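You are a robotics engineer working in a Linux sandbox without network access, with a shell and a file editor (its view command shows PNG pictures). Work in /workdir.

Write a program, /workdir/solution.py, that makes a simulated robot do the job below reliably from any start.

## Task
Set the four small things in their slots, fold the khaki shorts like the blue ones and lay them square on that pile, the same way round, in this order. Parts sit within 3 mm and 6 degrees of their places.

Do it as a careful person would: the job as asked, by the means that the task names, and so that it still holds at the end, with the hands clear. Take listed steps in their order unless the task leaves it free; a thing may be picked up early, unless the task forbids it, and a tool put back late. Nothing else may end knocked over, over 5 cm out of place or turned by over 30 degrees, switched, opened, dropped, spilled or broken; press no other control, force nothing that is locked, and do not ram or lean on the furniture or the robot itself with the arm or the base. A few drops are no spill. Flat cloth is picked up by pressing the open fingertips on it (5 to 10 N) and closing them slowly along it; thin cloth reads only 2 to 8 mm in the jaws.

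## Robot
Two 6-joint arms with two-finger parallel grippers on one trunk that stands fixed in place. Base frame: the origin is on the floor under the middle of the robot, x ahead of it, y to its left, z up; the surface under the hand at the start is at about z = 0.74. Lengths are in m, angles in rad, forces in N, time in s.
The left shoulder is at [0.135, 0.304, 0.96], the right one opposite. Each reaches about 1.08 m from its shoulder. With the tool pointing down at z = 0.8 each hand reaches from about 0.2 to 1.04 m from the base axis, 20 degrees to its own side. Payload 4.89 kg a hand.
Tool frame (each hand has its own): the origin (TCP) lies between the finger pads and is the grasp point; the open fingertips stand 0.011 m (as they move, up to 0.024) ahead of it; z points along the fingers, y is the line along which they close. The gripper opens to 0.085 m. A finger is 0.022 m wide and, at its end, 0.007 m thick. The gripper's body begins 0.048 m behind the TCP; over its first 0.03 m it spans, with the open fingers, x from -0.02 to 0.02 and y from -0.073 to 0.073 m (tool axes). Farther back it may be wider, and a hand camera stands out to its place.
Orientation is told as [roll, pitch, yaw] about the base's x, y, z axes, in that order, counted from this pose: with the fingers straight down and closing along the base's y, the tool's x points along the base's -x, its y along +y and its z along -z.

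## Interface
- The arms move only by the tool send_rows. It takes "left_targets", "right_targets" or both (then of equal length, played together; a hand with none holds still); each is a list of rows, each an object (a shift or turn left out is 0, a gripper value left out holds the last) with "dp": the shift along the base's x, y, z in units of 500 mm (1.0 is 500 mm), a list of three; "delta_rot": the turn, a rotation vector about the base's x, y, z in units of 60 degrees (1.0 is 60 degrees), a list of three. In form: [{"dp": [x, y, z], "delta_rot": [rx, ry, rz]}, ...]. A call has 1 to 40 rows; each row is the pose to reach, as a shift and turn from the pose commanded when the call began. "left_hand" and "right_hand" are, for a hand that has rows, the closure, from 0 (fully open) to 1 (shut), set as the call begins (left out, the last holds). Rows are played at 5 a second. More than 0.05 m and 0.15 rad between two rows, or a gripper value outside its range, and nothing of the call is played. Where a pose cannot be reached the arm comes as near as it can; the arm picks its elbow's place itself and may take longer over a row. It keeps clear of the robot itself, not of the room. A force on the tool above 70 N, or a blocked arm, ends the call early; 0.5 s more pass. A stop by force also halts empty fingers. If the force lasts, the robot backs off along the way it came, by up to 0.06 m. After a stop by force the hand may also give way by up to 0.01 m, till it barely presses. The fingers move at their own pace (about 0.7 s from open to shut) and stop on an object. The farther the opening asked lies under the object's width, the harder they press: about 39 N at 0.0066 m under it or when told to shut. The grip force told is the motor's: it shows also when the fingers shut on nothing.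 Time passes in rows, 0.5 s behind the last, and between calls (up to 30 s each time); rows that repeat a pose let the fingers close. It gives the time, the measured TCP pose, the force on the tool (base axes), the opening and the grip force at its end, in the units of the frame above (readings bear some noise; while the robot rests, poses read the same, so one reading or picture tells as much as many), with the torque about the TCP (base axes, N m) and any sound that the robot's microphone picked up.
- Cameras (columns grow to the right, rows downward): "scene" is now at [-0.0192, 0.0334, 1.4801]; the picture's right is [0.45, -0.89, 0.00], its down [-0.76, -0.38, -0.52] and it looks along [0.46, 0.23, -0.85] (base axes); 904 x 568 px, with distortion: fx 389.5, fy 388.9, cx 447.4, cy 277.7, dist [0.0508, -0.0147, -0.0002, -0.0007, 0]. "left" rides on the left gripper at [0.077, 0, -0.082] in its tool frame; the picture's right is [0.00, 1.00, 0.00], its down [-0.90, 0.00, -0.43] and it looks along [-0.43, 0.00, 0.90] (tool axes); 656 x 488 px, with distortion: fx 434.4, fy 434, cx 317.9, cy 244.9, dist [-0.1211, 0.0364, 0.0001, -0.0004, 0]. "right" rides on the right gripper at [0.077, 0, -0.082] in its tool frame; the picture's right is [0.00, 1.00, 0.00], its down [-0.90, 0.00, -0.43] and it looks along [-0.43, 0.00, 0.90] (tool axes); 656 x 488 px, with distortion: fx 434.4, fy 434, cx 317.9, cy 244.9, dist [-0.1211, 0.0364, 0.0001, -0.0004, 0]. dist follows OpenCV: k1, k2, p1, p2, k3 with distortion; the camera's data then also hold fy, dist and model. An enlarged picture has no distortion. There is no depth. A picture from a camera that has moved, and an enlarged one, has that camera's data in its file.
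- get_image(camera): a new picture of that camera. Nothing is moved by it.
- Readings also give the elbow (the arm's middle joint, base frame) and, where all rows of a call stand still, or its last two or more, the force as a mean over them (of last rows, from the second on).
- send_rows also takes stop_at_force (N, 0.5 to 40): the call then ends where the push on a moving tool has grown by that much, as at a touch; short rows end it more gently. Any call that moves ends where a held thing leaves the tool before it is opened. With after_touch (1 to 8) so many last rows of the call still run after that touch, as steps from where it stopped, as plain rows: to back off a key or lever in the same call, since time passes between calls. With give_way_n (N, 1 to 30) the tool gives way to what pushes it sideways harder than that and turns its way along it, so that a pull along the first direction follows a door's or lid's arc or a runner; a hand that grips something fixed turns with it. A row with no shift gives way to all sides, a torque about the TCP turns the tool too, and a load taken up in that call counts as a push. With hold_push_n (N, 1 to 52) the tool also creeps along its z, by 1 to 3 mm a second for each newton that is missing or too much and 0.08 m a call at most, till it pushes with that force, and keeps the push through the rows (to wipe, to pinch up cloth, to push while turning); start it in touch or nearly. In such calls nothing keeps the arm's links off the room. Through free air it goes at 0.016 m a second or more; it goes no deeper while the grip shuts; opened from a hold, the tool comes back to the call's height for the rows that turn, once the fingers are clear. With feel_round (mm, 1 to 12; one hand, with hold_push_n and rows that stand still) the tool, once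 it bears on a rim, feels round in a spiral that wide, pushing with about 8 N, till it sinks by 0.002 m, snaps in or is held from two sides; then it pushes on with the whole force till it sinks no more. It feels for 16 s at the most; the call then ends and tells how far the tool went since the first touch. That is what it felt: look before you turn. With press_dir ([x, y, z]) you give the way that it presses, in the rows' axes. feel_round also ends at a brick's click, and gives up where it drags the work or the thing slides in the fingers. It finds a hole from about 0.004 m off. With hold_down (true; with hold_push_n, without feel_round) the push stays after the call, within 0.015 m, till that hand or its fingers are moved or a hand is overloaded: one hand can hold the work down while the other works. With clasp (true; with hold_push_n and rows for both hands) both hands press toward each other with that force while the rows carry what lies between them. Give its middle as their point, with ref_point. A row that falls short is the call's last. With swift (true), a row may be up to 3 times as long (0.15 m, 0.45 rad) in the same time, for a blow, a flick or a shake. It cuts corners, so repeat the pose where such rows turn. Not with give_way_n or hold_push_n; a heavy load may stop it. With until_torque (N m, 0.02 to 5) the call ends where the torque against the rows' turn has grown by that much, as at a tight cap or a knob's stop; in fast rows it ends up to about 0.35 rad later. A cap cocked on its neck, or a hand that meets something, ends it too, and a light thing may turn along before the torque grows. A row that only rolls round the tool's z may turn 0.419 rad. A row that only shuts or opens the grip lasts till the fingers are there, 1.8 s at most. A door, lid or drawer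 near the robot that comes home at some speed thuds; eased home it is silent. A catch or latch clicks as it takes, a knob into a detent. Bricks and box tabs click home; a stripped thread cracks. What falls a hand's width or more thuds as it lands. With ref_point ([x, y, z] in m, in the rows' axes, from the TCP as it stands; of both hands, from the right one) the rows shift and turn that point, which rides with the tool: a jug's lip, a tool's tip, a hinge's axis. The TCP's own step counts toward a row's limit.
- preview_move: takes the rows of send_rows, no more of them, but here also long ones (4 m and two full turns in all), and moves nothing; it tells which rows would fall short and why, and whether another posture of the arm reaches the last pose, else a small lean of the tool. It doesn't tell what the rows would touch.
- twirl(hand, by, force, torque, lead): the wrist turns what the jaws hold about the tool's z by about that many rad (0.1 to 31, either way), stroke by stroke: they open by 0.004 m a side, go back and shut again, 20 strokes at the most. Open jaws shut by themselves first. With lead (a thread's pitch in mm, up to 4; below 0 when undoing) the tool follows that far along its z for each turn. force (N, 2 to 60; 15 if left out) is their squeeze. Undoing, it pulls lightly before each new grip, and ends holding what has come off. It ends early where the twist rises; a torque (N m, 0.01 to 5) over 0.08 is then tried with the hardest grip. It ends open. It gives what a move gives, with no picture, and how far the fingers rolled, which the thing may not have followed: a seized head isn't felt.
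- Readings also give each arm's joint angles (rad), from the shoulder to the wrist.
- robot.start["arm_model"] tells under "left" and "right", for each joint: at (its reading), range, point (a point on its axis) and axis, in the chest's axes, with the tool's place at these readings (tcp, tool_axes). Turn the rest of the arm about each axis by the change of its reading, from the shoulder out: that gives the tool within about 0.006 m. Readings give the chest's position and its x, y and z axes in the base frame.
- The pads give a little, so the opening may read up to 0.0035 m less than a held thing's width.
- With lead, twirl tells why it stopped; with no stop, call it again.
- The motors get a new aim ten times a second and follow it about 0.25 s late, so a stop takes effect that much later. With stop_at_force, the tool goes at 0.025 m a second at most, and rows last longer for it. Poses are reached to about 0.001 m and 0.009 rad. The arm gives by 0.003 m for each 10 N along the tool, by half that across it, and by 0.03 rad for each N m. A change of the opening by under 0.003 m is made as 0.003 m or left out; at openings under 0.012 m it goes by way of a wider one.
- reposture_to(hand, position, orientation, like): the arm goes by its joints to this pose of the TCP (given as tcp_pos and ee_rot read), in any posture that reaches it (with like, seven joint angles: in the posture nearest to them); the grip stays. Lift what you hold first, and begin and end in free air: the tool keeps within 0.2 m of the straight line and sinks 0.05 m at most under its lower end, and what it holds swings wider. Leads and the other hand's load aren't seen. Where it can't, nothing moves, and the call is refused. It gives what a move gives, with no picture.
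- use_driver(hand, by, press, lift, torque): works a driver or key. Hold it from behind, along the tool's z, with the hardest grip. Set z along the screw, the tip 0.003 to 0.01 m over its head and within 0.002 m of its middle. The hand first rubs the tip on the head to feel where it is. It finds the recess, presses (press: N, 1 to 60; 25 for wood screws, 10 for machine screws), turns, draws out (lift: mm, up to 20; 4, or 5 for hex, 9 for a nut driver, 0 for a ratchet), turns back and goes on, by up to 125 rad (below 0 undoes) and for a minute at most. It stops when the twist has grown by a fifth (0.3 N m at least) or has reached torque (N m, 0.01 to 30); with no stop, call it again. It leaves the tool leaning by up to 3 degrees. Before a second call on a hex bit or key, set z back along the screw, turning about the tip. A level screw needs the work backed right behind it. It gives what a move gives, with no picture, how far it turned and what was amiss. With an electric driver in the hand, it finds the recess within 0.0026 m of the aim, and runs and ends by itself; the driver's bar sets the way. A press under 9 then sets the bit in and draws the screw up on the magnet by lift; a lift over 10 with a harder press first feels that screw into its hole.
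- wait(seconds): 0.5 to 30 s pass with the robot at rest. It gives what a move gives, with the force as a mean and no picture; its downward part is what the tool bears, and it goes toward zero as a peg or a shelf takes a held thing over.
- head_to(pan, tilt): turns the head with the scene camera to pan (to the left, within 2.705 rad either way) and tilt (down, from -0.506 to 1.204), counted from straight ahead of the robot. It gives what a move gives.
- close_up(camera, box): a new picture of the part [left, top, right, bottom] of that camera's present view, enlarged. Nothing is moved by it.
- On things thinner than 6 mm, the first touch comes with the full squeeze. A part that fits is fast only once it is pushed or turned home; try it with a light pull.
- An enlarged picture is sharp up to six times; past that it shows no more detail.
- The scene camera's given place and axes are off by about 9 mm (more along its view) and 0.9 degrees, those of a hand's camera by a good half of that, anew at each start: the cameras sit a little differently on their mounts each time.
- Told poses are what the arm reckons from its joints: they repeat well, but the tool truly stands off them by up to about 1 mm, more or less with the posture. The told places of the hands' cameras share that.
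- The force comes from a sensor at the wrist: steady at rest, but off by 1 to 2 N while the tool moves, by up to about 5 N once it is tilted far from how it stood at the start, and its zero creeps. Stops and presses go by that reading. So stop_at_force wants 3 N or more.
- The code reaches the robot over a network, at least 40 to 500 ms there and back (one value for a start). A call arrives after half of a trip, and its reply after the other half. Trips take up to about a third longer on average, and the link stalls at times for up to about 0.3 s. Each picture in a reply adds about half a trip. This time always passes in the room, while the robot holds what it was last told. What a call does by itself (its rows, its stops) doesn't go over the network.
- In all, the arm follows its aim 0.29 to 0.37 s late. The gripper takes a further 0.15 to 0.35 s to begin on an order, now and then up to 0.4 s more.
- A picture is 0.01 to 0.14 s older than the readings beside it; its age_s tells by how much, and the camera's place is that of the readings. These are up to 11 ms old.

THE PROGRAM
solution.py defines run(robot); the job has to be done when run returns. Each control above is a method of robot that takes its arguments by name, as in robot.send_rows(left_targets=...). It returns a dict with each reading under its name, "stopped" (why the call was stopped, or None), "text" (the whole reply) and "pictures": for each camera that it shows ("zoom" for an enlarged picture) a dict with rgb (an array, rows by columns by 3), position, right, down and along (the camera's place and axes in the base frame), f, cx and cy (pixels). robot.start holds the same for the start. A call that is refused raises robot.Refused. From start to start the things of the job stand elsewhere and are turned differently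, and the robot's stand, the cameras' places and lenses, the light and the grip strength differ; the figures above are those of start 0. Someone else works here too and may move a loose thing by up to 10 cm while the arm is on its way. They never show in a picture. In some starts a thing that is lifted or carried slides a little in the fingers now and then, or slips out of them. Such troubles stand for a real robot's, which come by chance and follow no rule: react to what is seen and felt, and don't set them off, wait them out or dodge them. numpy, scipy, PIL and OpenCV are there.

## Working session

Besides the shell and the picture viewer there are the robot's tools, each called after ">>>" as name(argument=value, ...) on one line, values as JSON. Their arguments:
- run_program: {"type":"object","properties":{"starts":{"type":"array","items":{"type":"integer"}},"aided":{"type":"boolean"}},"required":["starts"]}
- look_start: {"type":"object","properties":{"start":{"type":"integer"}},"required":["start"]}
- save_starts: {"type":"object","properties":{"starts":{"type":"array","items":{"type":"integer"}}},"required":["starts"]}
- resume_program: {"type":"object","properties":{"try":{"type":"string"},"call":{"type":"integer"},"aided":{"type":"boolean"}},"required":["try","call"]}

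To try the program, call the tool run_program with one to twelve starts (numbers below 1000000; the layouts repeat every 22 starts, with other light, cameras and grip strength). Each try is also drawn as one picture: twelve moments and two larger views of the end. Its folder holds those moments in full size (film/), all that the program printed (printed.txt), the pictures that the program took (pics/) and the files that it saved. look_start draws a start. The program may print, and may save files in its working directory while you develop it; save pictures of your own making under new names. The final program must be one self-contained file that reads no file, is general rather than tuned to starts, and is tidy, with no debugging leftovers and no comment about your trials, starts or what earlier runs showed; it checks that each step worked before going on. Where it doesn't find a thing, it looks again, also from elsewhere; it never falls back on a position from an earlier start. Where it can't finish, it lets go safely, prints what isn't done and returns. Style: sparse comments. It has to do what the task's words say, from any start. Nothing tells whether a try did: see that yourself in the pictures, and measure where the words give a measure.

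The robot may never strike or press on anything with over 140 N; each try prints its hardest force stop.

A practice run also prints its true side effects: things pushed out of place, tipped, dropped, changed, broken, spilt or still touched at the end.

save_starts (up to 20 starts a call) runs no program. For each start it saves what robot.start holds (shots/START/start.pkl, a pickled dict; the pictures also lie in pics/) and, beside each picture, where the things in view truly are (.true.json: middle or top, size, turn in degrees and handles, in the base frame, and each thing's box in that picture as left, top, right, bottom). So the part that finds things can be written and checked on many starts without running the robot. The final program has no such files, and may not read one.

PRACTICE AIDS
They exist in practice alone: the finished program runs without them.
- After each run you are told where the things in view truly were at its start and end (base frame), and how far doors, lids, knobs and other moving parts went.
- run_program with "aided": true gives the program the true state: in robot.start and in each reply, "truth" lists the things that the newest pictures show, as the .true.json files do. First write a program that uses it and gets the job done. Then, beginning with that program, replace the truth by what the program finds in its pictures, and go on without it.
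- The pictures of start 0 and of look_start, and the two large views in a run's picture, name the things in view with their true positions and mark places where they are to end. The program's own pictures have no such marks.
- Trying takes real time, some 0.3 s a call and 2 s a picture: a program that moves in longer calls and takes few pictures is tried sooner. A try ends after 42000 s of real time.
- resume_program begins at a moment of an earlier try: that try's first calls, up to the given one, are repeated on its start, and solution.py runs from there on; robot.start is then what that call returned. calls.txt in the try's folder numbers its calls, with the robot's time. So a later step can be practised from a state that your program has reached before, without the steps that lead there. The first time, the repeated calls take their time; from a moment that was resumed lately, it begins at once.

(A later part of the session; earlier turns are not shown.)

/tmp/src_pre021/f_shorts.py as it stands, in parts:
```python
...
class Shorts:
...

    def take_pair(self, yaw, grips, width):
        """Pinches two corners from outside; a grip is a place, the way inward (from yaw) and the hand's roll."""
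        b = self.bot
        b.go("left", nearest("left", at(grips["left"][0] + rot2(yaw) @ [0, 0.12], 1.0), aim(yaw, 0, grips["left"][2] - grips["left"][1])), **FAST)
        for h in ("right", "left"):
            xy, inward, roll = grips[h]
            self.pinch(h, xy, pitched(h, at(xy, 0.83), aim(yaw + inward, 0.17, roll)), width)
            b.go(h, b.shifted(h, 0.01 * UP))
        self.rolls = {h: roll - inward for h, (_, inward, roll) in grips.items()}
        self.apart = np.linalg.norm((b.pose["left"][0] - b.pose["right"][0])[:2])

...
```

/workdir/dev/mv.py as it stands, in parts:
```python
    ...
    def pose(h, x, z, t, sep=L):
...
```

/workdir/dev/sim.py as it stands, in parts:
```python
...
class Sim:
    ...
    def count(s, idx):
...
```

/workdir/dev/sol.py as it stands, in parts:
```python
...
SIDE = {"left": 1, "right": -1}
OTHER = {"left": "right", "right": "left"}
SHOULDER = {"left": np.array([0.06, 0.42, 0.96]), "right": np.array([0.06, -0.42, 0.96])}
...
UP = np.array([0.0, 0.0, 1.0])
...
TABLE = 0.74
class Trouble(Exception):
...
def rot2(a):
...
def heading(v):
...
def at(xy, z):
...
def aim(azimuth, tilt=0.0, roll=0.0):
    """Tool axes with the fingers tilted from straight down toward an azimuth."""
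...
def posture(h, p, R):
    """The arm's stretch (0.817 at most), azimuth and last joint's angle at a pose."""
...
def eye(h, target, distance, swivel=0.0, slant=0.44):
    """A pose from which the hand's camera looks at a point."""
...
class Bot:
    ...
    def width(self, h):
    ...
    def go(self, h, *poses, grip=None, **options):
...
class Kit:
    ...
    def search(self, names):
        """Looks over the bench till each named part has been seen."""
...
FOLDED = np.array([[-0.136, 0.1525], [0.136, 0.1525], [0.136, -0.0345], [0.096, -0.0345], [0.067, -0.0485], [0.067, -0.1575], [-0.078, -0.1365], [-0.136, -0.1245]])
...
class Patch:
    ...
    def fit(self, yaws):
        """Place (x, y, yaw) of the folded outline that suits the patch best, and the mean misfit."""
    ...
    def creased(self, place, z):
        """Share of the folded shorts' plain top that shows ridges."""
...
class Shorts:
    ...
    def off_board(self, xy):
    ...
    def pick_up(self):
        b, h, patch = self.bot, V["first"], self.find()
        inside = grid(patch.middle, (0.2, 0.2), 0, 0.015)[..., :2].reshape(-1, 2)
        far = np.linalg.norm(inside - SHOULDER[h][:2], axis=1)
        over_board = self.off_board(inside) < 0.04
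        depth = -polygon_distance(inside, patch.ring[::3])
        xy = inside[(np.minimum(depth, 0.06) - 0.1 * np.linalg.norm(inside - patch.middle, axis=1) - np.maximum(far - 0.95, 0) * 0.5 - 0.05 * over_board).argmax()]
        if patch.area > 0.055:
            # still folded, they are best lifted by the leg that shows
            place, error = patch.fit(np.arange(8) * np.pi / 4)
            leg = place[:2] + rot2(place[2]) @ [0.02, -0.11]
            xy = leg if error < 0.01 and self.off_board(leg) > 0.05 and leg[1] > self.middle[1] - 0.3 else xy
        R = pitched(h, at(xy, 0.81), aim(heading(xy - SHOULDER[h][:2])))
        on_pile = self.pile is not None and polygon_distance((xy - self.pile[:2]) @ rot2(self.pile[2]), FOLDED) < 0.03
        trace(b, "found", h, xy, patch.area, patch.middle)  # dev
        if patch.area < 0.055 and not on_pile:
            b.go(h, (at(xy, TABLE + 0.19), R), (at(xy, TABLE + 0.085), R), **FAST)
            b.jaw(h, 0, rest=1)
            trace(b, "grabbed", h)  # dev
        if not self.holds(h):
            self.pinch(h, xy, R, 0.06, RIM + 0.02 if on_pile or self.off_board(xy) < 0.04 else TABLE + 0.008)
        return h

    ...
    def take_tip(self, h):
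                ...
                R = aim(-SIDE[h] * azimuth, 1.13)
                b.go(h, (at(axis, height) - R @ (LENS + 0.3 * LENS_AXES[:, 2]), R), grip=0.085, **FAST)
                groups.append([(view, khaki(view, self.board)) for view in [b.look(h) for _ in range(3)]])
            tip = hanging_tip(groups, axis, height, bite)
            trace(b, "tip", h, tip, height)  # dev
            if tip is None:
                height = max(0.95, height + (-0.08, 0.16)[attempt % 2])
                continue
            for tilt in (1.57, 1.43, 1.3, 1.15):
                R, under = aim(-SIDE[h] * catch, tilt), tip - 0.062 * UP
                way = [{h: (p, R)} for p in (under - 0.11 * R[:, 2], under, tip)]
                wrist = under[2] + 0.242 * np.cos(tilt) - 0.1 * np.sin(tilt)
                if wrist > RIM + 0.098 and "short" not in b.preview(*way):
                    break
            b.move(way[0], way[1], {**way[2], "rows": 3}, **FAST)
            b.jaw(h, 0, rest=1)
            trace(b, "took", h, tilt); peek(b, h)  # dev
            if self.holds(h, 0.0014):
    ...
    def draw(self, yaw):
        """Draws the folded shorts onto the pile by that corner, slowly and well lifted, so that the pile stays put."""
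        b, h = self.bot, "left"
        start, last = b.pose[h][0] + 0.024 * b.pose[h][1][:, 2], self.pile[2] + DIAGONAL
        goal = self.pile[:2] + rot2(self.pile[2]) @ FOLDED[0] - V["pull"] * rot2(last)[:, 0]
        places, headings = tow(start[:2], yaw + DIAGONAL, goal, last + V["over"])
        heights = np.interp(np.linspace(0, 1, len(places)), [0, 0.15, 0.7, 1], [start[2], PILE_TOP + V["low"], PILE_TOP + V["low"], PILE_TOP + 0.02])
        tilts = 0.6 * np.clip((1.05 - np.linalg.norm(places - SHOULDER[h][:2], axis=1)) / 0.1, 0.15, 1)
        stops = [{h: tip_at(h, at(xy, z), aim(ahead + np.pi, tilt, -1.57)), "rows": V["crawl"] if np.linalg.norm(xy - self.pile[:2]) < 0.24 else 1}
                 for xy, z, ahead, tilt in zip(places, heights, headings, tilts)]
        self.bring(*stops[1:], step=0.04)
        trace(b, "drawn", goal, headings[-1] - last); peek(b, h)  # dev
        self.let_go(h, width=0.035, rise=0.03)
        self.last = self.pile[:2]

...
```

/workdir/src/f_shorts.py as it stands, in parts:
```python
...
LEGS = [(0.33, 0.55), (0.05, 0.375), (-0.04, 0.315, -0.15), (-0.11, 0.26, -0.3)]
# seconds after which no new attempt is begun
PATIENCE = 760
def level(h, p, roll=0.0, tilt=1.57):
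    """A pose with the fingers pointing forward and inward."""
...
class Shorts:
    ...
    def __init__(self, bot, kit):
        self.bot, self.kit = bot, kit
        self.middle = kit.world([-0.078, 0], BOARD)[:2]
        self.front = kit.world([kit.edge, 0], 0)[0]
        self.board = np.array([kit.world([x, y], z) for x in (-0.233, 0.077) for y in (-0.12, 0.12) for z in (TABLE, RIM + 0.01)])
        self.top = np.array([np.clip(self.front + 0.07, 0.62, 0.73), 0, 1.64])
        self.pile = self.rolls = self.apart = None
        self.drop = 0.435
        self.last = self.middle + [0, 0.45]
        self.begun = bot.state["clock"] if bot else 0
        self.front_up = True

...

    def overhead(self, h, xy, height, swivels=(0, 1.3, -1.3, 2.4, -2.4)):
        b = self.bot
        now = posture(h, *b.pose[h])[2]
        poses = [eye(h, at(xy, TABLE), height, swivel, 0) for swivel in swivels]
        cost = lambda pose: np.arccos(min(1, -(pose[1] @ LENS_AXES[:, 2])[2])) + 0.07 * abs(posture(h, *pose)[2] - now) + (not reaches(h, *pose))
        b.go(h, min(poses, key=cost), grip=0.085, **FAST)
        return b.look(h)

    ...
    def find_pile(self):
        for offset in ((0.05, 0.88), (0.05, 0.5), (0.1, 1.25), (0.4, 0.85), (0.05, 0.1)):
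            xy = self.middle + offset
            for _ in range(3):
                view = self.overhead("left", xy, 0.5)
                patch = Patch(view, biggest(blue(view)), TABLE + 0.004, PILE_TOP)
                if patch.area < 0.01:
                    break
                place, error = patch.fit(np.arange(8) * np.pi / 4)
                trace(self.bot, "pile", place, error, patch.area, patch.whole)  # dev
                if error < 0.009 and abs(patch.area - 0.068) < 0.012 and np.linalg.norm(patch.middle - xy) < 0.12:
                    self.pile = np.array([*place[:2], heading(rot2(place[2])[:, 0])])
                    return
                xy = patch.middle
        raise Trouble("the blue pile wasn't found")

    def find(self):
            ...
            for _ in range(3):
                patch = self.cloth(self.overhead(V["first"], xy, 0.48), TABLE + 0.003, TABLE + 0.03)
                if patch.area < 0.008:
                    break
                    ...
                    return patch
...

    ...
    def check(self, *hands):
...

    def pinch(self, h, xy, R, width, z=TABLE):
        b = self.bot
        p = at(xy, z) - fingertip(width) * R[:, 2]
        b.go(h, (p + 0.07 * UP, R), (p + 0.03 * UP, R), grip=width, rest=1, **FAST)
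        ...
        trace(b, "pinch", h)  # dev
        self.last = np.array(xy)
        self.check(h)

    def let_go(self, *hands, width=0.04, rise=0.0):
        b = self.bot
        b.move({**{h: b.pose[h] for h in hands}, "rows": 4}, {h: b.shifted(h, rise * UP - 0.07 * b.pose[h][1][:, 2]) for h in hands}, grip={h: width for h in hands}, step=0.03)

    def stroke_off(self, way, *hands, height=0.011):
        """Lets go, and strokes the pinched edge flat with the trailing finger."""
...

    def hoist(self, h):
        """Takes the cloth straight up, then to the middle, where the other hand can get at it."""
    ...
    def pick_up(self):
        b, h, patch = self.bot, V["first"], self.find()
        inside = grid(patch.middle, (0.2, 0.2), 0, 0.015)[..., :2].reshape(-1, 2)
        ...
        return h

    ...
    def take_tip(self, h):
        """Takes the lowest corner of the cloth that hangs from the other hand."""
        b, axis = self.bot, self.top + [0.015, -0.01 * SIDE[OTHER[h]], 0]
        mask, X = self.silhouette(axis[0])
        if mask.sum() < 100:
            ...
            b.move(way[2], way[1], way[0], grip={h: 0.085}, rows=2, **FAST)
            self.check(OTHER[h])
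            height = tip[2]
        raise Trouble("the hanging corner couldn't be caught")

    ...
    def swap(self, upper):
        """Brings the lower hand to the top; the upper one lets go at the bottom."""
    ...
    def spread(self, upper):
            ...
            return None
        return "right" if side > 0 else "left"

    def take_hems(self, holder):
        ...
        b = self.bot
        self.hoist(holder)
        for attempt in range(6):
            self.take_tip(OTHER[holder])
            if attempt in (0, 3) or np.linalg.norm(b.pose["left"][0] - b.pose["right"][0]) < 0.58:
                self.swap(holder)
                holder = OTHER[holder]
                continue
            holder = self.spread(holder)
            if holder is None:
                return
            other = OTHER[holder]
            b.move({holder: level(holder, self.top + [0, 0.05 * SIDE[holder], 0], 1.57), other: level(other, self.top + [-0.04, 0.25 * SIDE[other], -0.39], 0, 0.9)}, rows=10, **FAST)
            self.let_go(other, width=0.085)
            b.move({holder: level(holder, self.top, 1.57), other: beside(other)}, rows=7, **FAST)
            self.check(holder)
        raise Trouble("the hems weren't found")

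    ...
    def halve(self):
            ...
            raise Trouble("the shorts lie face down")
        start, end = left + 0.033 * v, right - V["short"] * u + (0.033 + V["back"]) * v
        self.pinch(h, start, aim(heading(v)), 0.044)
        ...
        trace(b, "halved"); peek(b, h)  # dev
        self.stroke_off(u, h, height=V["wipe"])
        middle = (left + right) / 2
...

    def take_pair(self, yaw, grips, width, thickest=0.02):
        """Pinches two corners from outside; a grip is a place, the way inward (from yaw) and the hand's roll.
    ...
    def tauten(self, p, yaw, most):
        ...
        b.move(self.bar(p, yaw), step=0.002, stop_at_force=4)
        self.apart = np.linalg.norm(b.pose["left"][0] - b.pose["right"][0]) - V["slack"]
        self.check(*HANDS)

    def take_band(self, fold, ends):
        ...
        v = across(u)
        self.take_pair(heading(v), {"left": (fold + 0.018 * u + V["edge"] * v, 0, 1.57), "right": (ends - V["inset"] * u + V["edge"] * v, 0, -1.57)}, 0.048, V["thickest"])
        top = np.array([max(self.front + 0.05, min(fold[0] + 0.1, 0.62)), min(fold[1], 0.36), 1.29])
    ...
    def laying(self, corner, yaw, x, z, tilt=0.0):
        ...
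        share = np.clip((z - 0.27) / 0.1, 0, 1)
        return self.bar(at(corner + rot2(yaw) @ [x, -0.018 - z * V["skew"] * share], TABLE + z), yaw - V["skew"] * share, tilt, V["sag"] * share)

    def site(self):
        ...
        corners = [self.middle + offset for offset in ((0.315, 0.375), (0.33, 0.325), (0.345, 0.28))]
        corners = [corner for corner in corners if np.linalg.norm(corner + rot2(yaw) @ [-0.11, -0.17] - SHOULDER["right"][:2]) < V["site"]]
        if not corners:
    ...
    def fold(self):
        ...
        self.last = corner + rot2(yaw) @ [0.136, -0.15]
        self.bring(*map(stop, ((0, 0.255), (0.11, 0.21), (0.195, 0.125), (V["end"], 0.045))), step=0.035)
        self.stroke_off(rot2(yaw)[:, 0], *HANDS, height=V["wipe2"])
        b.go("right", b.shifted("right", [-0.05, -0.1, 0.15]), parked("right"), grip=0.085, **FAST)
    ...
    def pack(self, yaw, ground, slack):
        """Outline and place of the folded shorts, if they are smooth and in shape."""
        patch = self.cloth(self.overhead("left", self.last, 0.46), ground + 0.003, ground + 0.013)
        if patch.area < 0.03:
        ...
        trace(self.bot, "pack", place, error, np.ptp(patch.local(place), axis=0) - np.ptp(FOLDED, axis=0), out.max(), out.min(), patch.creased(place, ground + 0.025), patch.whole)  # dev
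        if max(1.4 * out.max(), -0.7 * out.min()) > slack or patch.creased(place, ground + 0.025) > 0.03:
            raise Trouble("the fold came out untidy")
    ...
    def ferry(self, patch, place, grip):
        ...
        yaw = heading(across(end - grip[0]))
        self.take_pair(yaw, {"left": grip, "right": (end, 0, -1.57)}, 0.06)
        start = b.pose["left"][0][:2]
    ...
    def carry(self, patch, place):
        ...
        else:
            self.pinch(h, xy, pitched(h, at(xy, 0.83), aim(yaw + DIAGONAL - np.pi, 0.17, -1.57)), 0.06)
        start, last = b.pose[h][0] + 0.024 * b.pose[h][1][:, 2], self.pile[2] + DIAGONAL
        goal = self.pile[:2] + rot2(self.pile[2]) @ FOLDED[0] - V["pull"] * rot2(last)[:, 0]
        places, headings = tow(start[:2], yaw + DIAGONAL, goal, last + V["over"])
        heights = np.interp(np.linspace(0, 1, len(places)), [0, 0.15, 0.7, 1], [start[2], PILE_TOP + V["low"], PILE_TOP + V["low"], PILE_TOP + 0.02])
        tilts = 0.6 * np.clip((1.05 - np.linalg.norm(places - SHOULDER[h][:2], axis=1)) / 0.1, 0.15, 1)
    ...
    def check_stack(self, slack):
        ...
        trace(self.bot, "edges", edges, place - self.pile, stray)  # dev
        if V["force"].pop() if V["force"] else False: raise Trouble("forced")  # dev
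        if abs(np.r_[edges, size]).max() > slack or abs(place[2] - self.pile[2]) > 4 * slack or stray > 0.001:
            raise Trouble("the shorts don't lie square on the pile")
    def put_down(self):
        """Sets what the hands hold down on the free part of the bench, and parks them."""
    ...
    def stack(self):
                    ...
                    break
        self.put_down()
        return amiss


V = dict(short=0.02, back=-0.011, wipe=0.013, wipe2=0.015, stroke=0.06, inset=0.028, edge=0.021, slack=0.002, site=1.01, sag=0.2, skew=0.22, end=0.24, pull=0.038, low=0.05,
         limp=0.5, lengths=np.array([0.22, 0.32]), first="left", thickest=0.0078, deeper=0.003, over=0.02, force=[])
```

```bash
cd /workdir; cat src/a_core.py; cat src/e_clothsee.py
```

```text
"""Seats four small parts in their caddy, then folds the khaki shorts and lays them on the blue pile."""
from itertools import product

import cv2
import numpy as np
from scipy.ndimage import label
from scipy.optimize import least_squares
from scipy.spatial.transform import Rotation as Rot

HANDS = ("left", "right")
SIDE = {"left": 1, "right": -1}
OTHER = {"left": "right", "right": "left"}
SHOULDER = {"left": np.array([0.06, 0.42, 0.96]), "right": np.array([0.06, -0.42, 0.96])}
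DOWN = np.diag([-1.0, 1.0, -1.0])
UP = np.array([0.0, 0.0, 1.0])
LENS = np.array([0.077, 0, -0.082])
LENS_AXES = np.array([[0, -0.902, -0.431], [1, 0, 0], [0, -0.431, 0.902]])
FAST = dict(step=0.12, swing=0.36)
TABLE = 0.74


class Trouble(Exception):
    pass


# ---------------------------------------------------------------- geometry

def unit(v):
    return np.asarray(v) / np.linalg.norm(v)


def rot2(a):
    return np.array([[np.cos(a), -np.sin(a)], [np.sin(a), np.cos(a)]])


def heading(v):
    return np.arctan2(v[1], v[0])


def at(xy, z):
    return np.array([xy[0], xy[1], z])


def turn(v):
    return Rot.from_rotvec(v).as_matrix()


def spin(a):
    return turn([0, 0, a])


def rotvec(R):
    return Rot.from_matrix(R).as_rotvec()


def angle(Ra, Rb):
    return np.linalg.norm(rotvec(Rb @ Ra.T))


def blend(Ra, Rb, s):
    return turn(rotvec(Rb @ Ra.T) * s) @ Ra


def beyond(a, b, rows):
    """Whether two poses lie farther apart than so many plain rows."""
    return np.linalg.norm(b[0] - a[0]) > 0.05 * rows or angle(a[1], b[1]) > 0.15 * rows


def aim(azimuth, tilt=0.0, roll=0.0):
    """Tool axes with the fingers tilted from straight down toward an azimuth."""
    return spin(azimuth) @ turn([0, -tilt, 0]) @ DOWN @ spin(roll)


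def fingertip(width):
    return np.interp(width, [0.02, 0.043, 0.06, 0.075, 0.085], [0.025, 0.0235, 0.0205, 0.016, 0.012])


def closure(width):
    return float(np.clip(1 - width / 0.085, 0, 1))


def posture(h, p, R):
    """The arm's stretch (0.817 at most), azimuth and last joint's angle at a pose."""
    w = np.asarray(p) - 0.242 * R[:, 2] - SHOULDER[h]
    azimuth = heading(w) + SIDE[h] * np.arcsin(min(1, 0.134 / np.hypot(w[0], w[1])))
    axis = unit(np.cross(R[:, 2], [-np.sin(azimuth), np.cos(azimuth), 1e-6]))
    w = w - 0.1 * axis
    return np.hypot(w[:2] @ rot2(azimuth)[:, 0], w[2]), azimuth, np.arctan2(np.cross(axis, R[:, 0]) @ R[:, 2], -axis @ R[:, 0])


def outward(azimuth, a):
    return turn(a * np.array([np.sin(azimuth), -np.cos(azimuth), 0]))


def leaned(h, p, R):
    """R, leaned outward as far as the arm needs to reach p."""
    azimuth = posture(h, p, R)[1]
    return min((outward(azimuth, a) @ R for a in np.arange(0, 1.5, 0.04)), key=lambda Q: max(0.8, posture(h, p, Q)[0]))


def pitched(h, p, R):
    """R, turned about the line along which the jaws close as far as the arm needs to reach p."""
    return min((R @ turn([0, a, 0]) for a in sorted(np.arange(-0.8, 0.81, 0.04), key=abs)), key=lambda Q: max(0.8, posture(h, p, Q)[0]))


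def nearest(h, p, R, limit=0.803):
    """The pose, leaned and then drawn in toward the shoulder till the arm reaches it."""
    Q = leaned(h, p, R)
    while posture(h, p, Q)[0] > limit:
        p = p - 0.002 * unit(at(p - SHOULDER[h], 0))
    return p, Q


def reined(h, p, R):
    """The pose, shifted toward the shoulder if the arm is too short for it."""
    while posture(h, p, R)[0] > 0.813:
        p = p - 0.002 * unit((p - 0.242 * R[:, 2] - SHOULDER[h]) * [1, 1, p[2] > 1])
    return p, R


def reaches(h, p, R):
    stretch, _, wrist = posture(h, p, R)
    return 0.2 < stretch <= 0.803 and abs(wrist) < 2.8


def eye(h, target, distance, swivel=0.0, slant=0.44):
    """A pose from which the hand's camera looks at a point."""
    azimuth = heading(target - SHOULDER[h])
    poses = []
    for a in np.arange(0, 1.2, 0.04):
        R = outward(azimuth, a) @ aim(azimuth + swivel, slant - 0.44)
        poses.append((target - R @ (LENS + distance * LENS_AXES[:, 2]), R))
    return min(poses, key=lambda pose: max(0.79, posture(h, *pose)[0]))


def parked(h):
    return np.array([0.42, 0.6 * SIDE[h], 1.13]), aim(0.3 * SIDE[h])


# ---------------------------------------------------------------- the robot

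class Bot:
    def __init__(self, robot):
        self.robot = robot
        self.state = dict(robot.start)
        self.pose = {h: self.measured(h) for h in HANDS}
        self.mount = {camera: np.zeros(6) for camera in HANDS + ("scene",)}

    def measured(self, h):
        return np.array(self.state[h + "_tcp_pos"], float), Rot.from_euler("xyz", self.state[h + "_ee_rot"]).as_matrix() @ DOWN

    def width(self, h):
        return self.state[h + "_width"]

    def call(self, name, **args):
        try:
            self.state.update(getattr(self.robot, name)(**args))
        except self.robot.Refused as refusal:
            self.state["stopped"] = f"refused: {refusal}"
        return self.state

    def look(self, camera):
        view = View(self.call("get_image", camera=camera)["pictures"][camera], self.mount[camera])
        if camera in HANDS:
            view.hidden = jaws(view, self.width(camera))
        trace(self, "pic", camera)  # dev
        return view

    def rows(self, h, start, goal, step, swing, least=1):
        """Poses from start to goal; a long roll goes the way that the last joint allows."""
        (p, R), (q, Q) = start, goal
        a, b = posture(h, p, R)[2], posture(h, q, Q)[2]
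        if abs(b - a) < 2.5:
            a = b = 0
        R, Q = R @ spin(a), Q @ spin(b)
        n = int(max(least, np.ceil(max(np.linalg.norm(q - p) / step, (angle(R, Q) + abs(b - a)) / swing) - 1e-6)))
        return [reined(h, p + (q - p) * s, blend(R, Q, s) @ spin(-a - (b - a) * s)) for s in np.arange(1, n + 1) / n]

    def move(self, *stops, step=0.045, swing=0.14, rows=1, rest=0, grip=None, **options):
        """Takes the hands through the stops, each a dict of poses. Returns why it was stopped, if it was."""
        paths = {h: [self.pose[h]] for h in HANDS if h in stops[0]}
        for stop in stops:
            legs = lambda n: {h: self.rows(h, paths[h][-1], stop[h], step, swing, n) for h in paths}
            for h, leg in legs(max(map(len, legs(stop.get("rows", rows)).values()))).items():
                paths[h] += leg
        return self.play({h: path[1:] + path[-1:] * rest for h, path in paths.items()}, grip, **options)

    def row(self, h, p, R):
        p0, R0 = self.pose[h]
        return {"dp": ((p - p0) / 0.5).tolist(), "delta_rot": (rotvec(R @ R0.T) / (np.pi / 3)).tolist()}

    def preview(self, *stops):
        return self.robot.preview_move(**{h + "_targets": [self.row(h, *stop[h]) for stop in stops] for h in stops[0]})["text"]

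    def clear(self, h, p, R):
        """Whether the arm gets to a pose without meeting the robot itself."""
        return "would meet" not in self.preview({h: (p, R @ spin(posture(h, p, R)[2]))})

    def play(self, paths, grip=None, **options):
        """Sends the rows. A row that falls short ends a call; if it was nearly reached, the rest is sent anew."""
        stopped, detours = None, 0
        while all(paths.values()) and not stopped:
            count = min(next((i for i, (_, R) in enumerate(path[:40]) if angle(self.pose[h][1], R) > 2.8), min(len(path), 40)) for h, path in paths.items())
            args = {h + "_hand": closure(width) for h, width in (grip or {}).items()}
            for h, path in paths.items():
                args[h + "_targets"] = [self.row(h, *pose) for pose in path[:count]]
                if any(beyond(a, b, 0.98) for a, b in zip([self.pose[h]] + path, path[:count])):
                    args["swift"] = True
            stopped = self.call("send_rows", **args, **options)["stopped"]
            got = {h: self.measured(h) for h in paths}
            misses = np.max([[max(np.linalg.norm(p - got[h][0]), 0.1 * angle(R, got[h][1])) for p, R in path[:count]] for h, path in paths.items()], 0)
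            arrived = misses[-1] < 0.008 and not stopped and "hold_push_n" not in options
            self.pose.update({h: path[count - 1] for h, path in paths.items()} if arrived else got)
            if not (arrived or stopped or options):
                count, stopped = 1 + misses.argmin(), "out of reach" if misses.min() > 0.04 else None
                trace(self, "ASTRAY", count, len(misses), misses.min(), self.state["text"][self.state["text"].find("short") - 30:][:200].replace("\n", " "))  # dev
            elif "short" in self.state["text"].replace("shorts", ""): trace(self, "SHORT", self.state["text"][self.state["text"].find("short") - 30:][:200].replace("\n", " "))  # dev
            if stopped and "stop_at_force" not in options: trace(self, "STOPPED", stopped)  # dev
            paths, grip = {h: path[count:] for h, path in paths.items()}, None
            if detours < 3 and any(path and beyond(self.pose[h], path[0], 2.9) for h, path in paths.items()):
                paths = {h: self.rows(h, self.pose[h], path[0], 1, 9, 2) + path[1:] for h, path in paths.items()}
                detours += 1
        return stopped

    def go(self, h, *poses, grip=None, **options):
        return self.move(*({h: pose} for pose in poses), grip=None if grip is None else {h: grip}, **options)

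    def shifted(self, h, by):
        return self.pose[h][0] + by, self.pose[h][1]

    def jaw(self, h, width, **options):
        return self.go(h, self.pose[h], grip=width, rows=3, **options)


# ---------------------------------------------------------------- seeing cloth

PILE_TOP = 0.772
# the shorts' half width against the distance below the waistband
WAIST, SEAM = 0.187, ([0, 0.04, 0.1, 0.16, 0.22, 0.27, 0.33, 0.475], [0.187, 0.187, 0.216, 0.243, 0.264, 0.277, 0.289, 0.31])
# outline of folded shorts: x runs from the crease to the waistband, y toward the centre fold
FOLDED = np.array([[-0.136, 0.1525], [0.136, 0.1525], [0.136, -0.0345], [0.096, -0.0345], [0.067, -0.0485], [0.067, -0.1575], [-0.078, -0.1365], [-0.136, -0.1245]])
# the part of their top that has no seam or edge
PANEL = np.array([[-0.11, 0.125], [0.06, 0.125], [0.06, 0], [-0.11, -0.065]])


def greenness(view):
    """How much greener each pixel is than wood and wall, and which pixels are bluish."""
    L = logs(view.rgb, 1.2)
    green, warm = L @ np.float32([-1, 2, -1]), L[..., 0] - L[..., 2]
    lit = (L[..., 1] > np.log(22)) & ~view.hidden
    bluish = warm < np.percentile(warm[lit], 70) - 0.65
    return (green - np.percentile(green[lit & ~bluish], 25)) * (L[..., 1] > np.log(12)) * ~view.hidden, bluish


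def tidy(mask, radius=2):
    return cv2.morphologyEx(cv2.morphologyEx(np.uint8(mask), cv2.MORPH_OPEN, disc(radius)), cv2.MORPH_CLOSE, disc(radius))


def biggest(mask, within=None):
    """The connected piece of a mask that has the most pixels (within a region), with its holes filled."""
    count, labels = cv2.connectedComponents(np.uint8(mask))
    votes = np.bincount(labels.ravel() if within is None else labels[within], minlength=count + 1)[1:]
    piece = np.uint8((labels == 1 + votes.argmax()) & (votes.max() > 0))
    return cv2.drawContours(piece, cv2.findContours(piece, cv2.RETR_EXTERNAL, cv2.CHAIN_APPROX_NONE)[0], -1, 1, -1)


def khaki(view, board):
    """The shorts' pixels. The board (given by its corners) has nearly their hue, but is paler."""
    green, bluish = greenness(view)
    mask = (green > 0.115) & ~bluish
    behind = cover(view, [board]) if ((board - view.pos) @ view.R[:, 2] > 0.02).all() else np.zeros_like(mask)
    sure = cv2.erode(np.uint8(mask & ~behind), disc(4)) > 0
    light = cv2.GaussianBlur(grey(view.rgb), (0, 0), 1.2)
    if sure.sum() > 500:
        behind &= (light > 1.15 * np.percentile(light[sure], 80)) | (green < 0.8 * np.median(green[sure]))
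    return tidy(mask & ~behind, 3)


def blue(view):
    green, bluish = greenness(view)
    return tidy(bluish & (green < -0.03), 3)


def polygon_distance(xy, corners):
    """Distance to a polygon's outline, below zero inside."""
    a, d = xy[..., None, :] - corners, np.roll(corners, -1, 0) - corners
    gap = np.linalg.norm(a - np.clip((a * d).sum(-1) / (d * d).sum(-1), 0, 1)[..., None] * d, axis=-1).min(-1)
    b = a - d
    winding = np.arctan2(a[..., 0] * b[..., 1] - a[..., 1] * b[..., 0], (a * b).sum(-1)).sum(-1)
    return np.where(abs(winding) > 3, -gap, gap)


class Patch:
    """The outline of something flat that lies between two heights."""

    def __init__(self, view, mask, low, high):
        self.view, self.area = view, 0
        contours = cv2.findContours(mask, cv2.RETR_EXTERNAL, cv2.CHAIN_APPROX_NONE)[0]
        if contours and len(contours[0]) > 60:
            px = contours[0][::3, 0]
            free = cv2.erode(np.uint8(~view.hidden), disc(5), borderValue=0)[px[:, 1], px[:, 0]] > 0
            along = np.roll(px, -2, 0) - np.roll(px, 2, 0)
            xy, beside = (view.plane(q, high)[:, :2] for q in (px, px + along[:, ::-1] * [-0.2, 0.2]))
            facing = ((beside - xy) * (view.pos[:2] - xy)).sum(1) > 0
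            xy[facing] = view.plane(px, low)[facing, :2]
            shape = cv2.moments(np.float32(1000 * xy))
            self.area, self.middle = shape["m00"] / 1e6, np.array([shape["m10"], shape["m01"]]) / max(shape["m00"], 1) / 1000
            self.ring, self.points, self.whole = xy, xy[free], free.mean() > 0.97

    def local(self, place):
        return (self.points - place[:2]) @ rot2(place[2])

    def fit(self, yaws):
        """Place (x, y, yaw) of the folded outline that suits the patch best, and the mean misfit."""
        misfit = lambda p: polygon_distance(self.local(p)[::2], FOLDED)
        fits = [least_squares(misfit, [*(self.middle - rot2(a) @ [-0.012, 0.018]), a], x_scale=[0.01, 0.01, 0.1], loss="soft_l1", f_scale=0.004, max_nfev=20) for a in yaws]
        best = min(fits, key=lambda fit: fit.cost)
        return best.x, abs(best.fun).mean()

    def corner(self, near, a, b):
        """The corner near a point, between two edges that run from it in the directions a and b."""
        for _ in range(3):
            d = (self.points - near) @ np.c_[a, b]
            first = d[(abs(d[:, 0] - 0.03) < 0.018) & (abs(d[:, 1]) < 0.04), 1]
            second = d[(abs(d[:, 1] - 0.024) < 0.012) & (abs(d[:, 0]) < 0.05), 0]
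            near = near + (np.median(first) * b if len(first) > 2 else 0) + (np.median(second) * a if len(second) > 2 else 0)
        return near if min(len(first), len(second)) > 2 and np.linalg.norm(self.points - near, axis=1).min() < 0.025 else None

    def waistband(self, yaw):
        """Left and right end of a waistband from which the shorts run in about the direction yaw."""
        v = np.arange(0.01, 0.09, 0.01)
        model = np.vstack([np.c_[np.zeros(21), np.linspace(-WAIST, WAIST, 21)]] + [np.c_[v, side * np.interp(v, *SEAM)] for side in (-1, 1)])
        options = []
        for a in yaw + np.arange(-0.6, 0.61, 0.06):
            xy = self.points @ rot2(a)
            for middle in xy[xy[:, 0] < xy[:, 0].min() + 0.08][::2]:
                options.append((np.minimum(np.linalg.norm(middle + model[:, None] - xy[::2], axis=2).min(1), 0.035).mean(), a, rot2(a) @ middle))
        error, a, middle = min(options, key=lambda option: option[0])
        down, left = rot2(a).T
        ends = [self.corner(middle + side * WAIST * left, -side * left, down) for side in (1, -1)]
        return (*ends, error)

    def front_up(self, middle, down):
        """Whether the seam under the waistband dips in the middle, as it does on the front alone."""
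        light = self.view.sample(grid(middle + 0.045 * down, (0.04, 0.17), TABLE + 0.005, 0.001, heading(down)), logs(self.view.rgb, 0.7)[..., 1])
        line = cv2.GaussianBlur(light, (0, 0), sigmaX=6, sigmaY=4) - cv2.GaussianBlur(light, (0, 0), sigmaX=6, sigmaY=1)
        edge, side = self.local([*middle, heading(down)]), np.linspace(-0.17, 0.17, line.shape[1])
        edge = edge[(edge[:, 0] < 0.03) & (abs(edge[:, 1]) < 0.17)]
        depth = 0.001 * line[25:70].argmax(0) - np.polyval(np.polyfit(edge[:, 1], edge[:, 0], 2), side)
        dip = np.median(depth[abs(side) < 0.05]) - np.median(depth[abs(side) > 0.13])
        self.dip = dip  # dev
        return dip > 0.004

    def creased(self, place, z):
        """Share of the folded shorts' plain top that shows ridges."""
        X = grid(place, (0.13, 0.14), z, 0.001, place[2])
        light = cv2.GaussianBlur(self.view.sample(X, logs(self.view.rgb, 0.7)[..., 1]), (0, 0), 1.5)
        seen = cv2.erode(self.view.sample(X, np.uint8(~self.view.hidden)), disc(6)) > 0
        plain = seen & (polygon_distance((X[..., :2] - place[:2]) @ rot2(place[2]), PANEL) < 0)
        return (np.hypot(*np.gradient(light))[plain] > 0.02).sum() / max(plain.sum(), 1)


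def hanging_tip(groups, axis, height, bite):
    """Middle of the hanging cloth a bite above its lowest point, from (view, mask) pairs grouped by viewpoint."""
    zs = height + np.arange(-0.09, 0.16, 0.005)
    X = np.stack([grid(axis, (0.16, 0.16), z, 0.005) for z in zs])
    flat = X.reshape(-1, X.shape[2], 3)
    solid = np.all([np.mean([view.sample(flat, mask) for view, mask in group], 0) > 0.5 for group in groups], 0).reshape(X.shape[:3])
    labels = label(solid)[0]
    if not solid.any():
        return None
    solid = labels == np.bincount(labels[solid]).argmax()
    low = np.flatnonzero(solid.sum((1, 2)) > 2)
    if len(low) < 12 or low[0] == 0:
        return None
    top = low[0] + round(bite / 0.005)
    labels = label(solid[:top + 1])[0]
    lobe = labels == np.bincount(labels[low[0]][solid[low[0]]]).argmax()
    return at(X[:top + 1][lobe].mean(0), zs[top])
```

```bash
cd /workdir; python3 - <<'E'
import re,glob
rows=[];kp=[]
for f in sorted(glob.glob('runs/02[17]_start*/log.txt')):
    L=open(f).read().splitlines(); tip=None
    for i,l in enumerate(L):
        m=re.search(r'\] tip (\w+) \[([^\]]*)\]',l)
        if m: tip=[float(x) for x in m.group(2).split(',')]
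        m=re.search(r'\] took (\w+) ([\d.]+)',l)
        if m and tip:
            w=re.search(r'\| L \[.*?\] \[.*?\] ([\d.]+) R \[.*?\] \[.*?\] ([\d.]+)',l)
            ww=float(w.group(1 if m.group(1)=='left' else 2))
            rows.append((round(tip[2],3),round(tip[0],2),float(m.group(2)),ww>.0014,f[5:17]))
        if '] pack [' in l:
            for k in L[i+1:i+8]:
                if '] pinch left' in k:
                    w=re.search(r'\| L \[.*?\] \[.*?\] ([\d.]+)',k); kp.append((float(w.group(1)),f[5:17])); break
                if 'edges' in k or 'TROUBLE' in k: break
import collections
c=collections.Counter((r[2],r[3]) for r in rows); print(sorted(c.items()))
print([r for r in sorted(rows) if r[0]<1.03])
print(sorted(kp))
E
```

```text
[((1.15, False), 5), ((1.15, True), 2), ((1.3, True), 2), ((1.43, False), 1), ((1.43, True), 37), ((1.57, False), 7), ((1.57, True), 98)]
[(0.935, 0.66, 1.15, False, '027_start182'), (0.945, 0.65, 1.15, False, '027_start182'), (0.945, 0.67, 1.15, False, '027_start182'), (0.95, 0.66, 1.15, False, '027_start182'), (0.95, 0.66, 1.15, True, '027_start182'), (0.95, 0.66, 1.15, True, '027_start182'), (0.95, 0.67, 1.15, False, '027_start182'), (0.99, 0.61, 1.43, True, '021_start182'), (0.99, 0.62, 1.3, True, '027_start165'), (0.99, 0.62, 1.43, True, '021_start193'), (0.99, 0.7, 1.3, True, '027_start182'), (0.99, 0.7, 1.57, True, '021_start190'), (0.99, 0.76, 1.57, False, '021_start182'), (0.995, 0.64, 1.43, True, '027_start174'), (0.995, 0.67, 1.43, True, '027_start156'), (0.995, 0.68, 1.43, False, '027_start156'), (0.995, 0.68, 1.43, True, '027_start155'), (1.0, 0.56, 1.43, True, '027_start157'), (1.0, 0.62, 1.43, True, '021_start197'), (1.0, 0.62, 1.43, True, '021_start197'), (1.0, 0.62, 1.43, True, '021_start197'), (1.0, 0.62, 1.43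, True, '021_start197'), (1.0, 0.62, 1.43, True, '021_start197'), (1.0, 0.63, 1.43, True, '021_start197'), (1.0, 0.63, 1.43, True, '021_start197'), (1.0, 0.63, 1.57, True, '021_start182'), (1.0, 0.63, 1.57, True, '021_start190'), (1.0, 0.63, 1.57, True, '021_start197'), (1.0, 0.67, 1.43, True, '027_start165'), (1.0, 0.74, 1.43, True, '027_start180'), (1.005, 0.51, 1.43, True, '021_start189'), (1.005, 0.61, 1.43, True, '021_start183'), (1.005, 0.62, 1.43, True, '027_start165'), (1.005, 0.63, 1.57, True, '021_start182'), (1.005, 0.64, 1.43, True, '027_start197'), (1.005, 0.65, 1.43, True, '027_start157'), (1.005, 0.67, 1.57, True, '021_start185'), (1.005, 0.67, 1.57, True, '021_start188'), (1.005, 0.68, 1.43, True, '027_start165'), (1.005, 0.68, 1.43, True, '027_start169'), (1.005, 0.69, 1.43, True, '027_start190'), (1.005, 0.7, 1.57, True, '021_start184'), (1.01, 0.6, 1.43, True, '027_start164'), (1.01, 0.61, 1.43, True, '027_start155'), (1.01, 0.62, 1.57, True, '021_start180'), (1.01, 0.63, 1.43, True, '027_start154'), (1.01, 0.63, 1.43, True, '027_start157'), (1.01, 0.64, 1.57, True, '021_start182'), (1.01, 0.66, 1.57, True, '021_start197'), (1.01, 0.68, 1.57, True, '021_start194'), (1.01, 0.69, 1.43, True, '027_start169'), (1.01, 0.72, 1.57, True, '021_start194'), (1.015, 0.53, 1.43, True, '021_start197'), (1.015, 0.6, 1.57, True, '021_start183'), (1.015, 0.62, 1.43, True, '021_start189'), (1.015, 0.62, 1.43, True, '027_start157'), (1.015, 0.62, 1.57, True, '021_start189'), (1.015, 0.63, 1.43, True, '027_start165'), (1.015, 0.65, 1.57, True, '021_start185'), (1.015, 0.7, 1.57, True, '021_start180'), (1.015, 0.7, 1.57, True, '021_start190'), (1.02, 0.57, 1.57, True, '021_start181'), (1.02, 0.58, 1.57, True, '021_start184'), (1.02, 0.6, 1.43, True, '021_start197'), (1.02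, 0.61, 1.57, True, '021_start181'), (1.02, 0.61, 1.57, True, '021_start194'), (1.02, 0.64, 1.43, True, '027_start165'), (1.02, 0.64, 1.57, True, '021_start183'), (1.02, 0.68, 1.57, True, '021_start189'), (1.02, 0.69, 1.43, True, '027_start169'), (1.02, 0.69, 1.57, True, '021_start188'), (1.025, 0.61, 1.57, True, '021_start190'), (1.025, 0.62, 1.43, True, '027_start165'), (1.025, 0.67, 1.43, True, '027_start190')]
[(0.0039, '027_start180'), (0.0041, '027_start190'), (0.0064, '027_start164'), (0.0067, '027_start197'), (0.0068, '021_start189'), (0.0068, '027_start174'), (0.0069, '027_start155'), (0.0069, '027_start155'), (0.0073, '021_start193'), (0.0073, '021_start194'), (0.0075, '027_start169'), (0.0076, '027_start156'), (0.0077, '021_start181'), (0.0077, '021_start185'), (0.0077, '027_start157'), (0.008, '027_start154'), (0.0083, '021_start184'), (0.0085, '027_start190'), (0.0088, '027_start165'), (0.0089, '027_start182'), (0.0094, '021_start180'), (0.0105, '021_start190'), (0.0112, '021_start183')]
```

```bash
cd /workdir; python3 - <<'E'
import re,glob
for f in sorted(glob.glob('runs/0[12][0-9]_start*/log.txt')):
    L=open(f).read().splitlines()
    for i,l in enumerate(L):
        if '] pack up' in l:
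            ws=[]
            for k in L[max(0,i-6):i+1]:
                m=re.search(r'\] (pinch \w+|pack up).*\| L \[.*?\] \[.*?\] ([\d.]+) R \[.*?\] \[.*?\] ([\d.]+)',k)
                if m: ws.append((m.group(1),m.group(2),m.group(3)))
            print(f[5:17],ws)
E
cd dev; python3 hang.py 021 027 2>&1 | tail -32
```

```text
015_start169 [('pinch right', '0.0852', '0.0036'), ('pinch left', '0.0075', '0.0036'), ('pack up', '0.0069', '0.0036')]
020_start180 [('pinch right', '0.0846', '0.0047'), ('pinch left', '0.0031', '0.0039'), ('pack up', '0.002', '0.0039')]
020_start181 [('pinch right', '0.0851', '0.0073'), ('pinch left', '0.0077', '0.0053'), ('pack up', '0.0059', '0.0053')]
020_start188 [('pinch right', '0.0851', '0.0081'), ('pinch left', '0.007', '0.0078'), ('pack up', '0.0063', '0.0078')]
020_start191 [('pinch right', '0.0851', '0.0087'), ('pinch left', '0.008', '0.0076'), ('pack up', '0.0072', '0.0076')]
020_start192 [('pinch right', '0.0852', '0.0116'), ('pinch left', '0.004', '0.0104'), ('pack up', '0.0036', '0.01')]
021_start180 [('pinch right', '0.085', '0.0101'), ('pinch left', '0.0094', '0.0097'), ('pack up', '0.0082', '0.0094')]
021_start181 [('pinch right', '0.0851', '0.0109'), ('pinch left', '0.0077', '0.0088'), ('pack up', '0.0066', '0.0088')]
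021_start190 [('pinch right', '0.0853', '0.0088'), ('pinch left', '0.0105', '0.0075'), ('pack up', '0.0085', '0.0071')]
027_start169 [('pinch right', '0.0852', '0.0072'), ('pinch left', '0.0075', '0.0069'), ('pack up', '0.0069', '0.0069')]
027_start180 [('pinch right', '0.0846', '0.009'), ('pinch left', '0.0039', '0.0066'), ('pack up', '0.0035', '0.0066')]
027_start190 [('pinch right', '0.0853', '0.0095'), ('pinch left', '0.0041', '0.0075'), ('pack up', '0.0024', '0.0075')]
027_start190 [('pinch right', '0.0853', '0.0085'), ('pinch left', '0.0085', '0.0068'), ('pack up', '0.0068', '0.0068')]
021 180 F hang [[49,-221,50],[6,-202,26]]         legs [[179,-301],[200,-280]]  K [11,-5]   yaw -0.04 size [10,-66] post [-10.   2.   9.]
021 181 F hang [[-12,-189,31],[16,-195,55]]       legs [[197,-279],[183,-291]]  K [10,-4]   yaw -0.02 size [7,-68] post [ 4. 14. 12.]
021 183   hang [[-11,-237,54],[-53,-249,39]]      legs [[188,-267],[168,-282]]  K [14,11]   yaw -0.07 size [17,-18] post [15. -1. 10.]
021 184   hang [[-43,-279,23],[2,-271,40]]        legs [[186,-306],[193,-285]]  K [6,-2]    yaw -0.01 size [6,-5] post [ 4. -2.  3.]
021 185   hang [[-59,-273,28],[-1,-259,30]]       legs [[183,-290],[205,-276]]  K [13,8]    yaw -0.05 size [10,-11] post [4. 5. 8.]
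021 188 F hang [[-26,-179,40],[98,-161,92]]       legs [[170,-248],[190,-160]]  K [20,1]    yaw -0.02 size [21,-64] post [nan nan nan]
021 189   hang [[-48,-239,20],[-3,-257,29]]       legs [[200,-270],[192,-283]]  K [21,16]   yaw -0.09 size [8,-17] post [  2. -13.   5.]
021 190 F hang [[-45,-252,20],[-8,-268,33]]       legs [[178,-256],[176,-287]]  K [6,-8]    yaw -0.02 size [7,-82] post [ 4. 24. 18.]
021 193   hang [[-50,-230,35],[8,-245,46]]        legs [[189,-265],[185,-289]]  K [12,7]    yaw -0.04 size [18,-6] post [12. 13. 14.]
021 194   hang [[-40,-222,13],[10,-244,34]]       legs [[216,-261],[198,-283]]  K [17,10]   yaw -0.04 size [9,-20] post [ -3. -19.   1.]
021 197   hang [[1,-111,1],[-10,-271,39]]         legs [[263,-169],[158,-317]]  K [27,26]   yaw -0.14 size [16,31] post [nan nan nan]
```

```bash
cd /workdir; cp -r src /tmp/src_pre028; python3 - <<'E'
import re
p='src/f_shorts.py'; s=open(p).read()
def rep(a,b,n=1):
    global s
    assert s.count(a)>=1,(a,s.count(a))
    assert n is None or s.count(a)==n,(a,s.count(a))
    s=s.replace(a,b)

# b: overhead shift
rep('''    def overhead(self, h, xy, height, swivels=(0, 1.3, -1.3, 2.4, -2.4)):
        b = self.bot
        now = posture(h, *b.pose[h])[2]
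        poses = [eye(h, at(xy, TABLE), height, swivel, 0) for swivel in swivels]
''','''    def overhead(self, h, xy, height, swivels=(0, 1.3, -1.3, 2.4, -2.4), shift=0.0):
        """A picture from straight above a place; a shift moves the place away from the fingers in it."""
        b = self.bot
        now, azimuth = posture(h, *b.pose[h])[2], heading(xy - SHOULDER[h][:2])
        poses = [eye(h, at(xy - shift * rot2(azimuth + swivel)[:, 0], TABLE), height, swivel, 0) for swivel in swivels]
''')
rep('self.overhead("left", self.last, 0.46), ground','self.overhead("left", self.last, 0.48, shift=0.04), ground')
# re-pinch
rep('''    def pinch(self, h, xy, R, width, z=TABLE):
        b = self.bot
''','''    def pinch(self, h, xy, R, width, z=TABLE, least=0.0):
        """Pinches cloth off the bench; a pinch that reads under the least thickness is taken once more, wider."""
        b = self.bot
''')
rep('''        self.last = np.array(xy)
        self.check(h)
''','''        self.last = np.array(xy)
        if b.width(h) < least:
            self.let_go(h, width=width)
            self.pinch(h, xy, R, 0.085, z)
        self.check(h)
''')
rep('''    def take_pair(self, yaw, grips, width):''','''    def take_pair(self, yaw, grips, width, least=0.0):''')
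rep('''aim(yaw + inward, 0.17, roll)), width)''','''aim(yaw + inward, 0.17, roll)), width, least=least)''')
rep('''"right": (end, 0, -1.57)}, 0.06)''','''"right": (end, 0, -1.57)}, 0.06, THICK)''')
rep('''0.17, -1.57)), 0.06)
        return yaw''','''0.17, -1.57)), 0.06, least=THICK)
        return yaw''')
rep('''# seconds after which''','''# the hanging waistband's turn and slant
SKEW, SAG = 0.18, 0.2
# what the folded shorts' crease reads in the jaws at least, with all its layers
THICK = 0.005
# seconds after which''')
# c
rep('patch.creased(place, ground + 0.025) > 0.03:','patch.creased(place, ground + 0.025) > 0.06:')
# d
rep('''        if patch.area > 0.055:
            # still folded, they are best lifted by the leg that shows
            place, error = patch.fit(np.arange(8) * np.pi / 4)
            leg = place[:2] + rot2(place[2]) @ [0.02, -0.11]
            xy = leg if error < 0.01 and self.off_board(leg) > 0.05 and leg[1] > self.middle[1] - 0.3 else xy
''','')
rep('''        self.hoist(holder)
        for attempt in range(6):
            self.take_tip(OTHER[holder])
            if attempt in (0, 3) or np.linalg.norm(b.pose["left"][0] - b.pose["right"][0]) < 0.58:
                self.swap(holder)
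                holder = OTHER[holder]
                continue
''','''        self.hoist(holder)
        misses = 0
        for attempt in range(6):
            self.take_tip(OTHER[holder])
            misses = misses + 1 if np.linalg.norm(b.pose["left"][0] - b.pose["right"][0]) < 0.58 else 0
            if attempt in (0, 3) or misses:
                self.swap(holder)
                holder = OTHER[holder]
                if misses > 3:
                    break
                continue
''')
rep('''        raise Trouble("the hems weren't found")''','''        self.put_down()
        raise Trouble("the hems weren't found")''')
# e
rep('''        return "right" if side > 0 else "left"
''','''        return lower if abs(side) < 0.075 else "right" if side > 0 else "left"
''')
# f
rep('''        b, axis = self.bot, self.top + [0.015, -0.01 * SIDE[OTHER[h]], 0]
''','''        b, holder = self.bot, OTHER[h]
        axis = self.top + [0.015, -0.01 * SIDE[holder], 0]
''')
rep('''            for tilt in (1.57, 1.43, 1.3, 1.15):
''','''            if tip[2] < 0.98:
                before = b.pose[holder][0]
                b.go(holder, level(holder, self.top + 0.06 * UP, 1.57, 1.7), rows=5, rest=1)
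                axis, tip = (p + b.pose[holder][0] - before for p in (axis, tip))
            for tilt in (1.57, 1.43, 1.3, 1.15):
''')
rep('''            self.check(OTHER[h])
            height = tip[2]''','''            self.check(holder)
            height = tip[2]''')
# a + constants
rep('''rot2(self.pile[2]) @ FOLDED[0] - V["pull"]''','''rot2(self.pile[2]) @ (FOLDED[0] - [0, 0.006]) - 0.038''')
rep('V["skew"]','SKEW',None); rep('V["sag"]','SAG')
rep('self.overhead(V["first"],','self.overhead("left",'); rep('self.bot, V["first"], self.find()','self.bot, "left", self.find()')
rep('right - V["short"] * u + (0.033 + V["back"]) * v','right - 0.024 * u + 0.029 * v')
rep('height=V["wipe"]','height=0.013'); rep('height=V["wipe2"]','height=0.015')
rep('def stroke_off(self, way, *hands, height=0.011):','def stroke_off(self, way, *hands, height):')
rep('V["inset"]','0.028'); rep('V["edge"]','0.021',2); rep('V["slack"]','0.002'); rep('V["site"]','1.01'); rep('V["end"]','0.24')
rep('V["low"]','0.09',2); rep('V["over"]','0.05'); rep('V["crawl"]','3')
rep('''        if V["force"].pop() if V["force"] else False: raise Trouble("forced")  # dev
''','')
s=s[:s.index('\n\nV = dict(')]
rep('bot.state["clock"] if bot else 0','bot.state["clock"]')
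open(p,'w').write(s)
E
grep -n 'V\[' src/*.py | head; grep -rn "Shorts(None\|V\.update\|V\[" dev/*.py | head -20; tail -5 src/f_shorts.py
```

```text
src/b_vision.py:22:        xy = V[..., :2] / np.maximum(V[..., 2:], 1e-3)
src/m_prev.py:19:            print(name, "site", (corner - sh.middle).round(3), yaw, short(b.preview(*(sh.laying(corner, yaw, *w) for w in LEGS + [(0, 0.255), (0.11, 0.21), (0.195, 0.125), (V["end"], 0.045)]))), file=out)
dev/cloth.py:159:        s.L = np.linalg.norm(s.UV[s.E[:, 0]] - s.UV[s.E[:, 1]], axis=1)
dev/cloth.py:162:        area = sum(cr(s.UV[t[1]] - s.UV[t[0]], s.UV[t[2]] - s.UV[t[0]]) for t in s.T) / 2
dev/cloth.py:165:            if len(op) == 2 and np.abs(s.UV[op[0]] - s.UV[op[1]]).sum() > 1e-6:
dev/cloth.py:166:                x0, x1, x2, x3 = s.UV[[a, b, *op]]
dev/cloth.py:182:        s.SUV = (s.UV[s.ST] * s.SW[..., None]).sum(1)
dev/cloth.py:197:        s.x[:, :3] = np.array([C[0], C[1], z]) + s.UV[:, :1] * a + s.UV[:, 1:] * d
dev/cloth.py:237:    i = np.array([np.linalg.norm(c.SUV - c.UV[c.marks["H0"]], axis=1).argmin()]); p = c.samples(i)
dev/per.py:39:        xy = V[..., :2] / np.maximum(V[..., 2:], 1e-3)
dev/real.py:15:    m=np.array(MID.get(int(s)%22,(.445,.08))); k=Kit(None); k.caddy=np.array([m[0]+.078,m[1],0]); k.edge=-.272; return Shorts(None,k)
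dev/s10.py:10:    sh.pinch = pinch; V0 = dict(sol.V); sol.V.update(bite=.025, short=0, v=.02, end=-.005)
dev/s10.py:11:    e = sh.halve(); sol.V.update(V0); del sh.pinch; save(sh, "ph", key, e)
dev/s10.py:15:    V0 = dict(sol.V); sol.V.update(var); ot=sol.trace; out = []
dev/s10.py:31:        X = s.c.samples(); r += " " + str([round(float(np.ptp(X[(np.abs(s.c.SUV[:, 1] - v) < .02) & (sg * s.c.SUV[:, 0] > 0), 1])), 3) for sg in (-1, 1) for v in (.27, .46)])
dev/s10.py:34:    sol.trace=ot; sol.V.update(V0)
dev/s12.py:5:    sh=fresh(layout,k,layout); s=sh.bot.robot; ims=[]; V0=dict(sol.V); sol.V.update(var); sol.V["lenient"]=1; ot=sol.trace
dev/s12.py:17:    sol.trace=ot; sol.V.update(V0)
dev/s13.py:5:    sh=fresh(layout,k,layout); s=sh.bot.robot; ims=[]; V0=dict(sol.V); sol.V.update(var); sol.PATIENCE=-1; sol.Patch.front_up=lambda p,*a:(setattr(p,"dip",0),True)[1]; sol.Patch.creased=lambda *a:0; ot=sol.trace
dev/s13.py:18:    sol.trace=ot; sol.V.update(V0)
dev/s4.py:7:    print(key,[np.round(s.c.SUV[s.H[h].idx].mean(0),3).tolist()+[sorted(set(np.round(s.c.SUV[s.H[h].idx][:,0],2)))] for h in HANDS])
dev/s7.py:6:    V0 = dict(sol.V); sol.V.update(var); ot=sol.trace
                trace(self.bot, "TROUBLE", amiss)  # dev
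                if self.spent() > PATIENCE:
                    break
        self.put_down()
        return amiss
```

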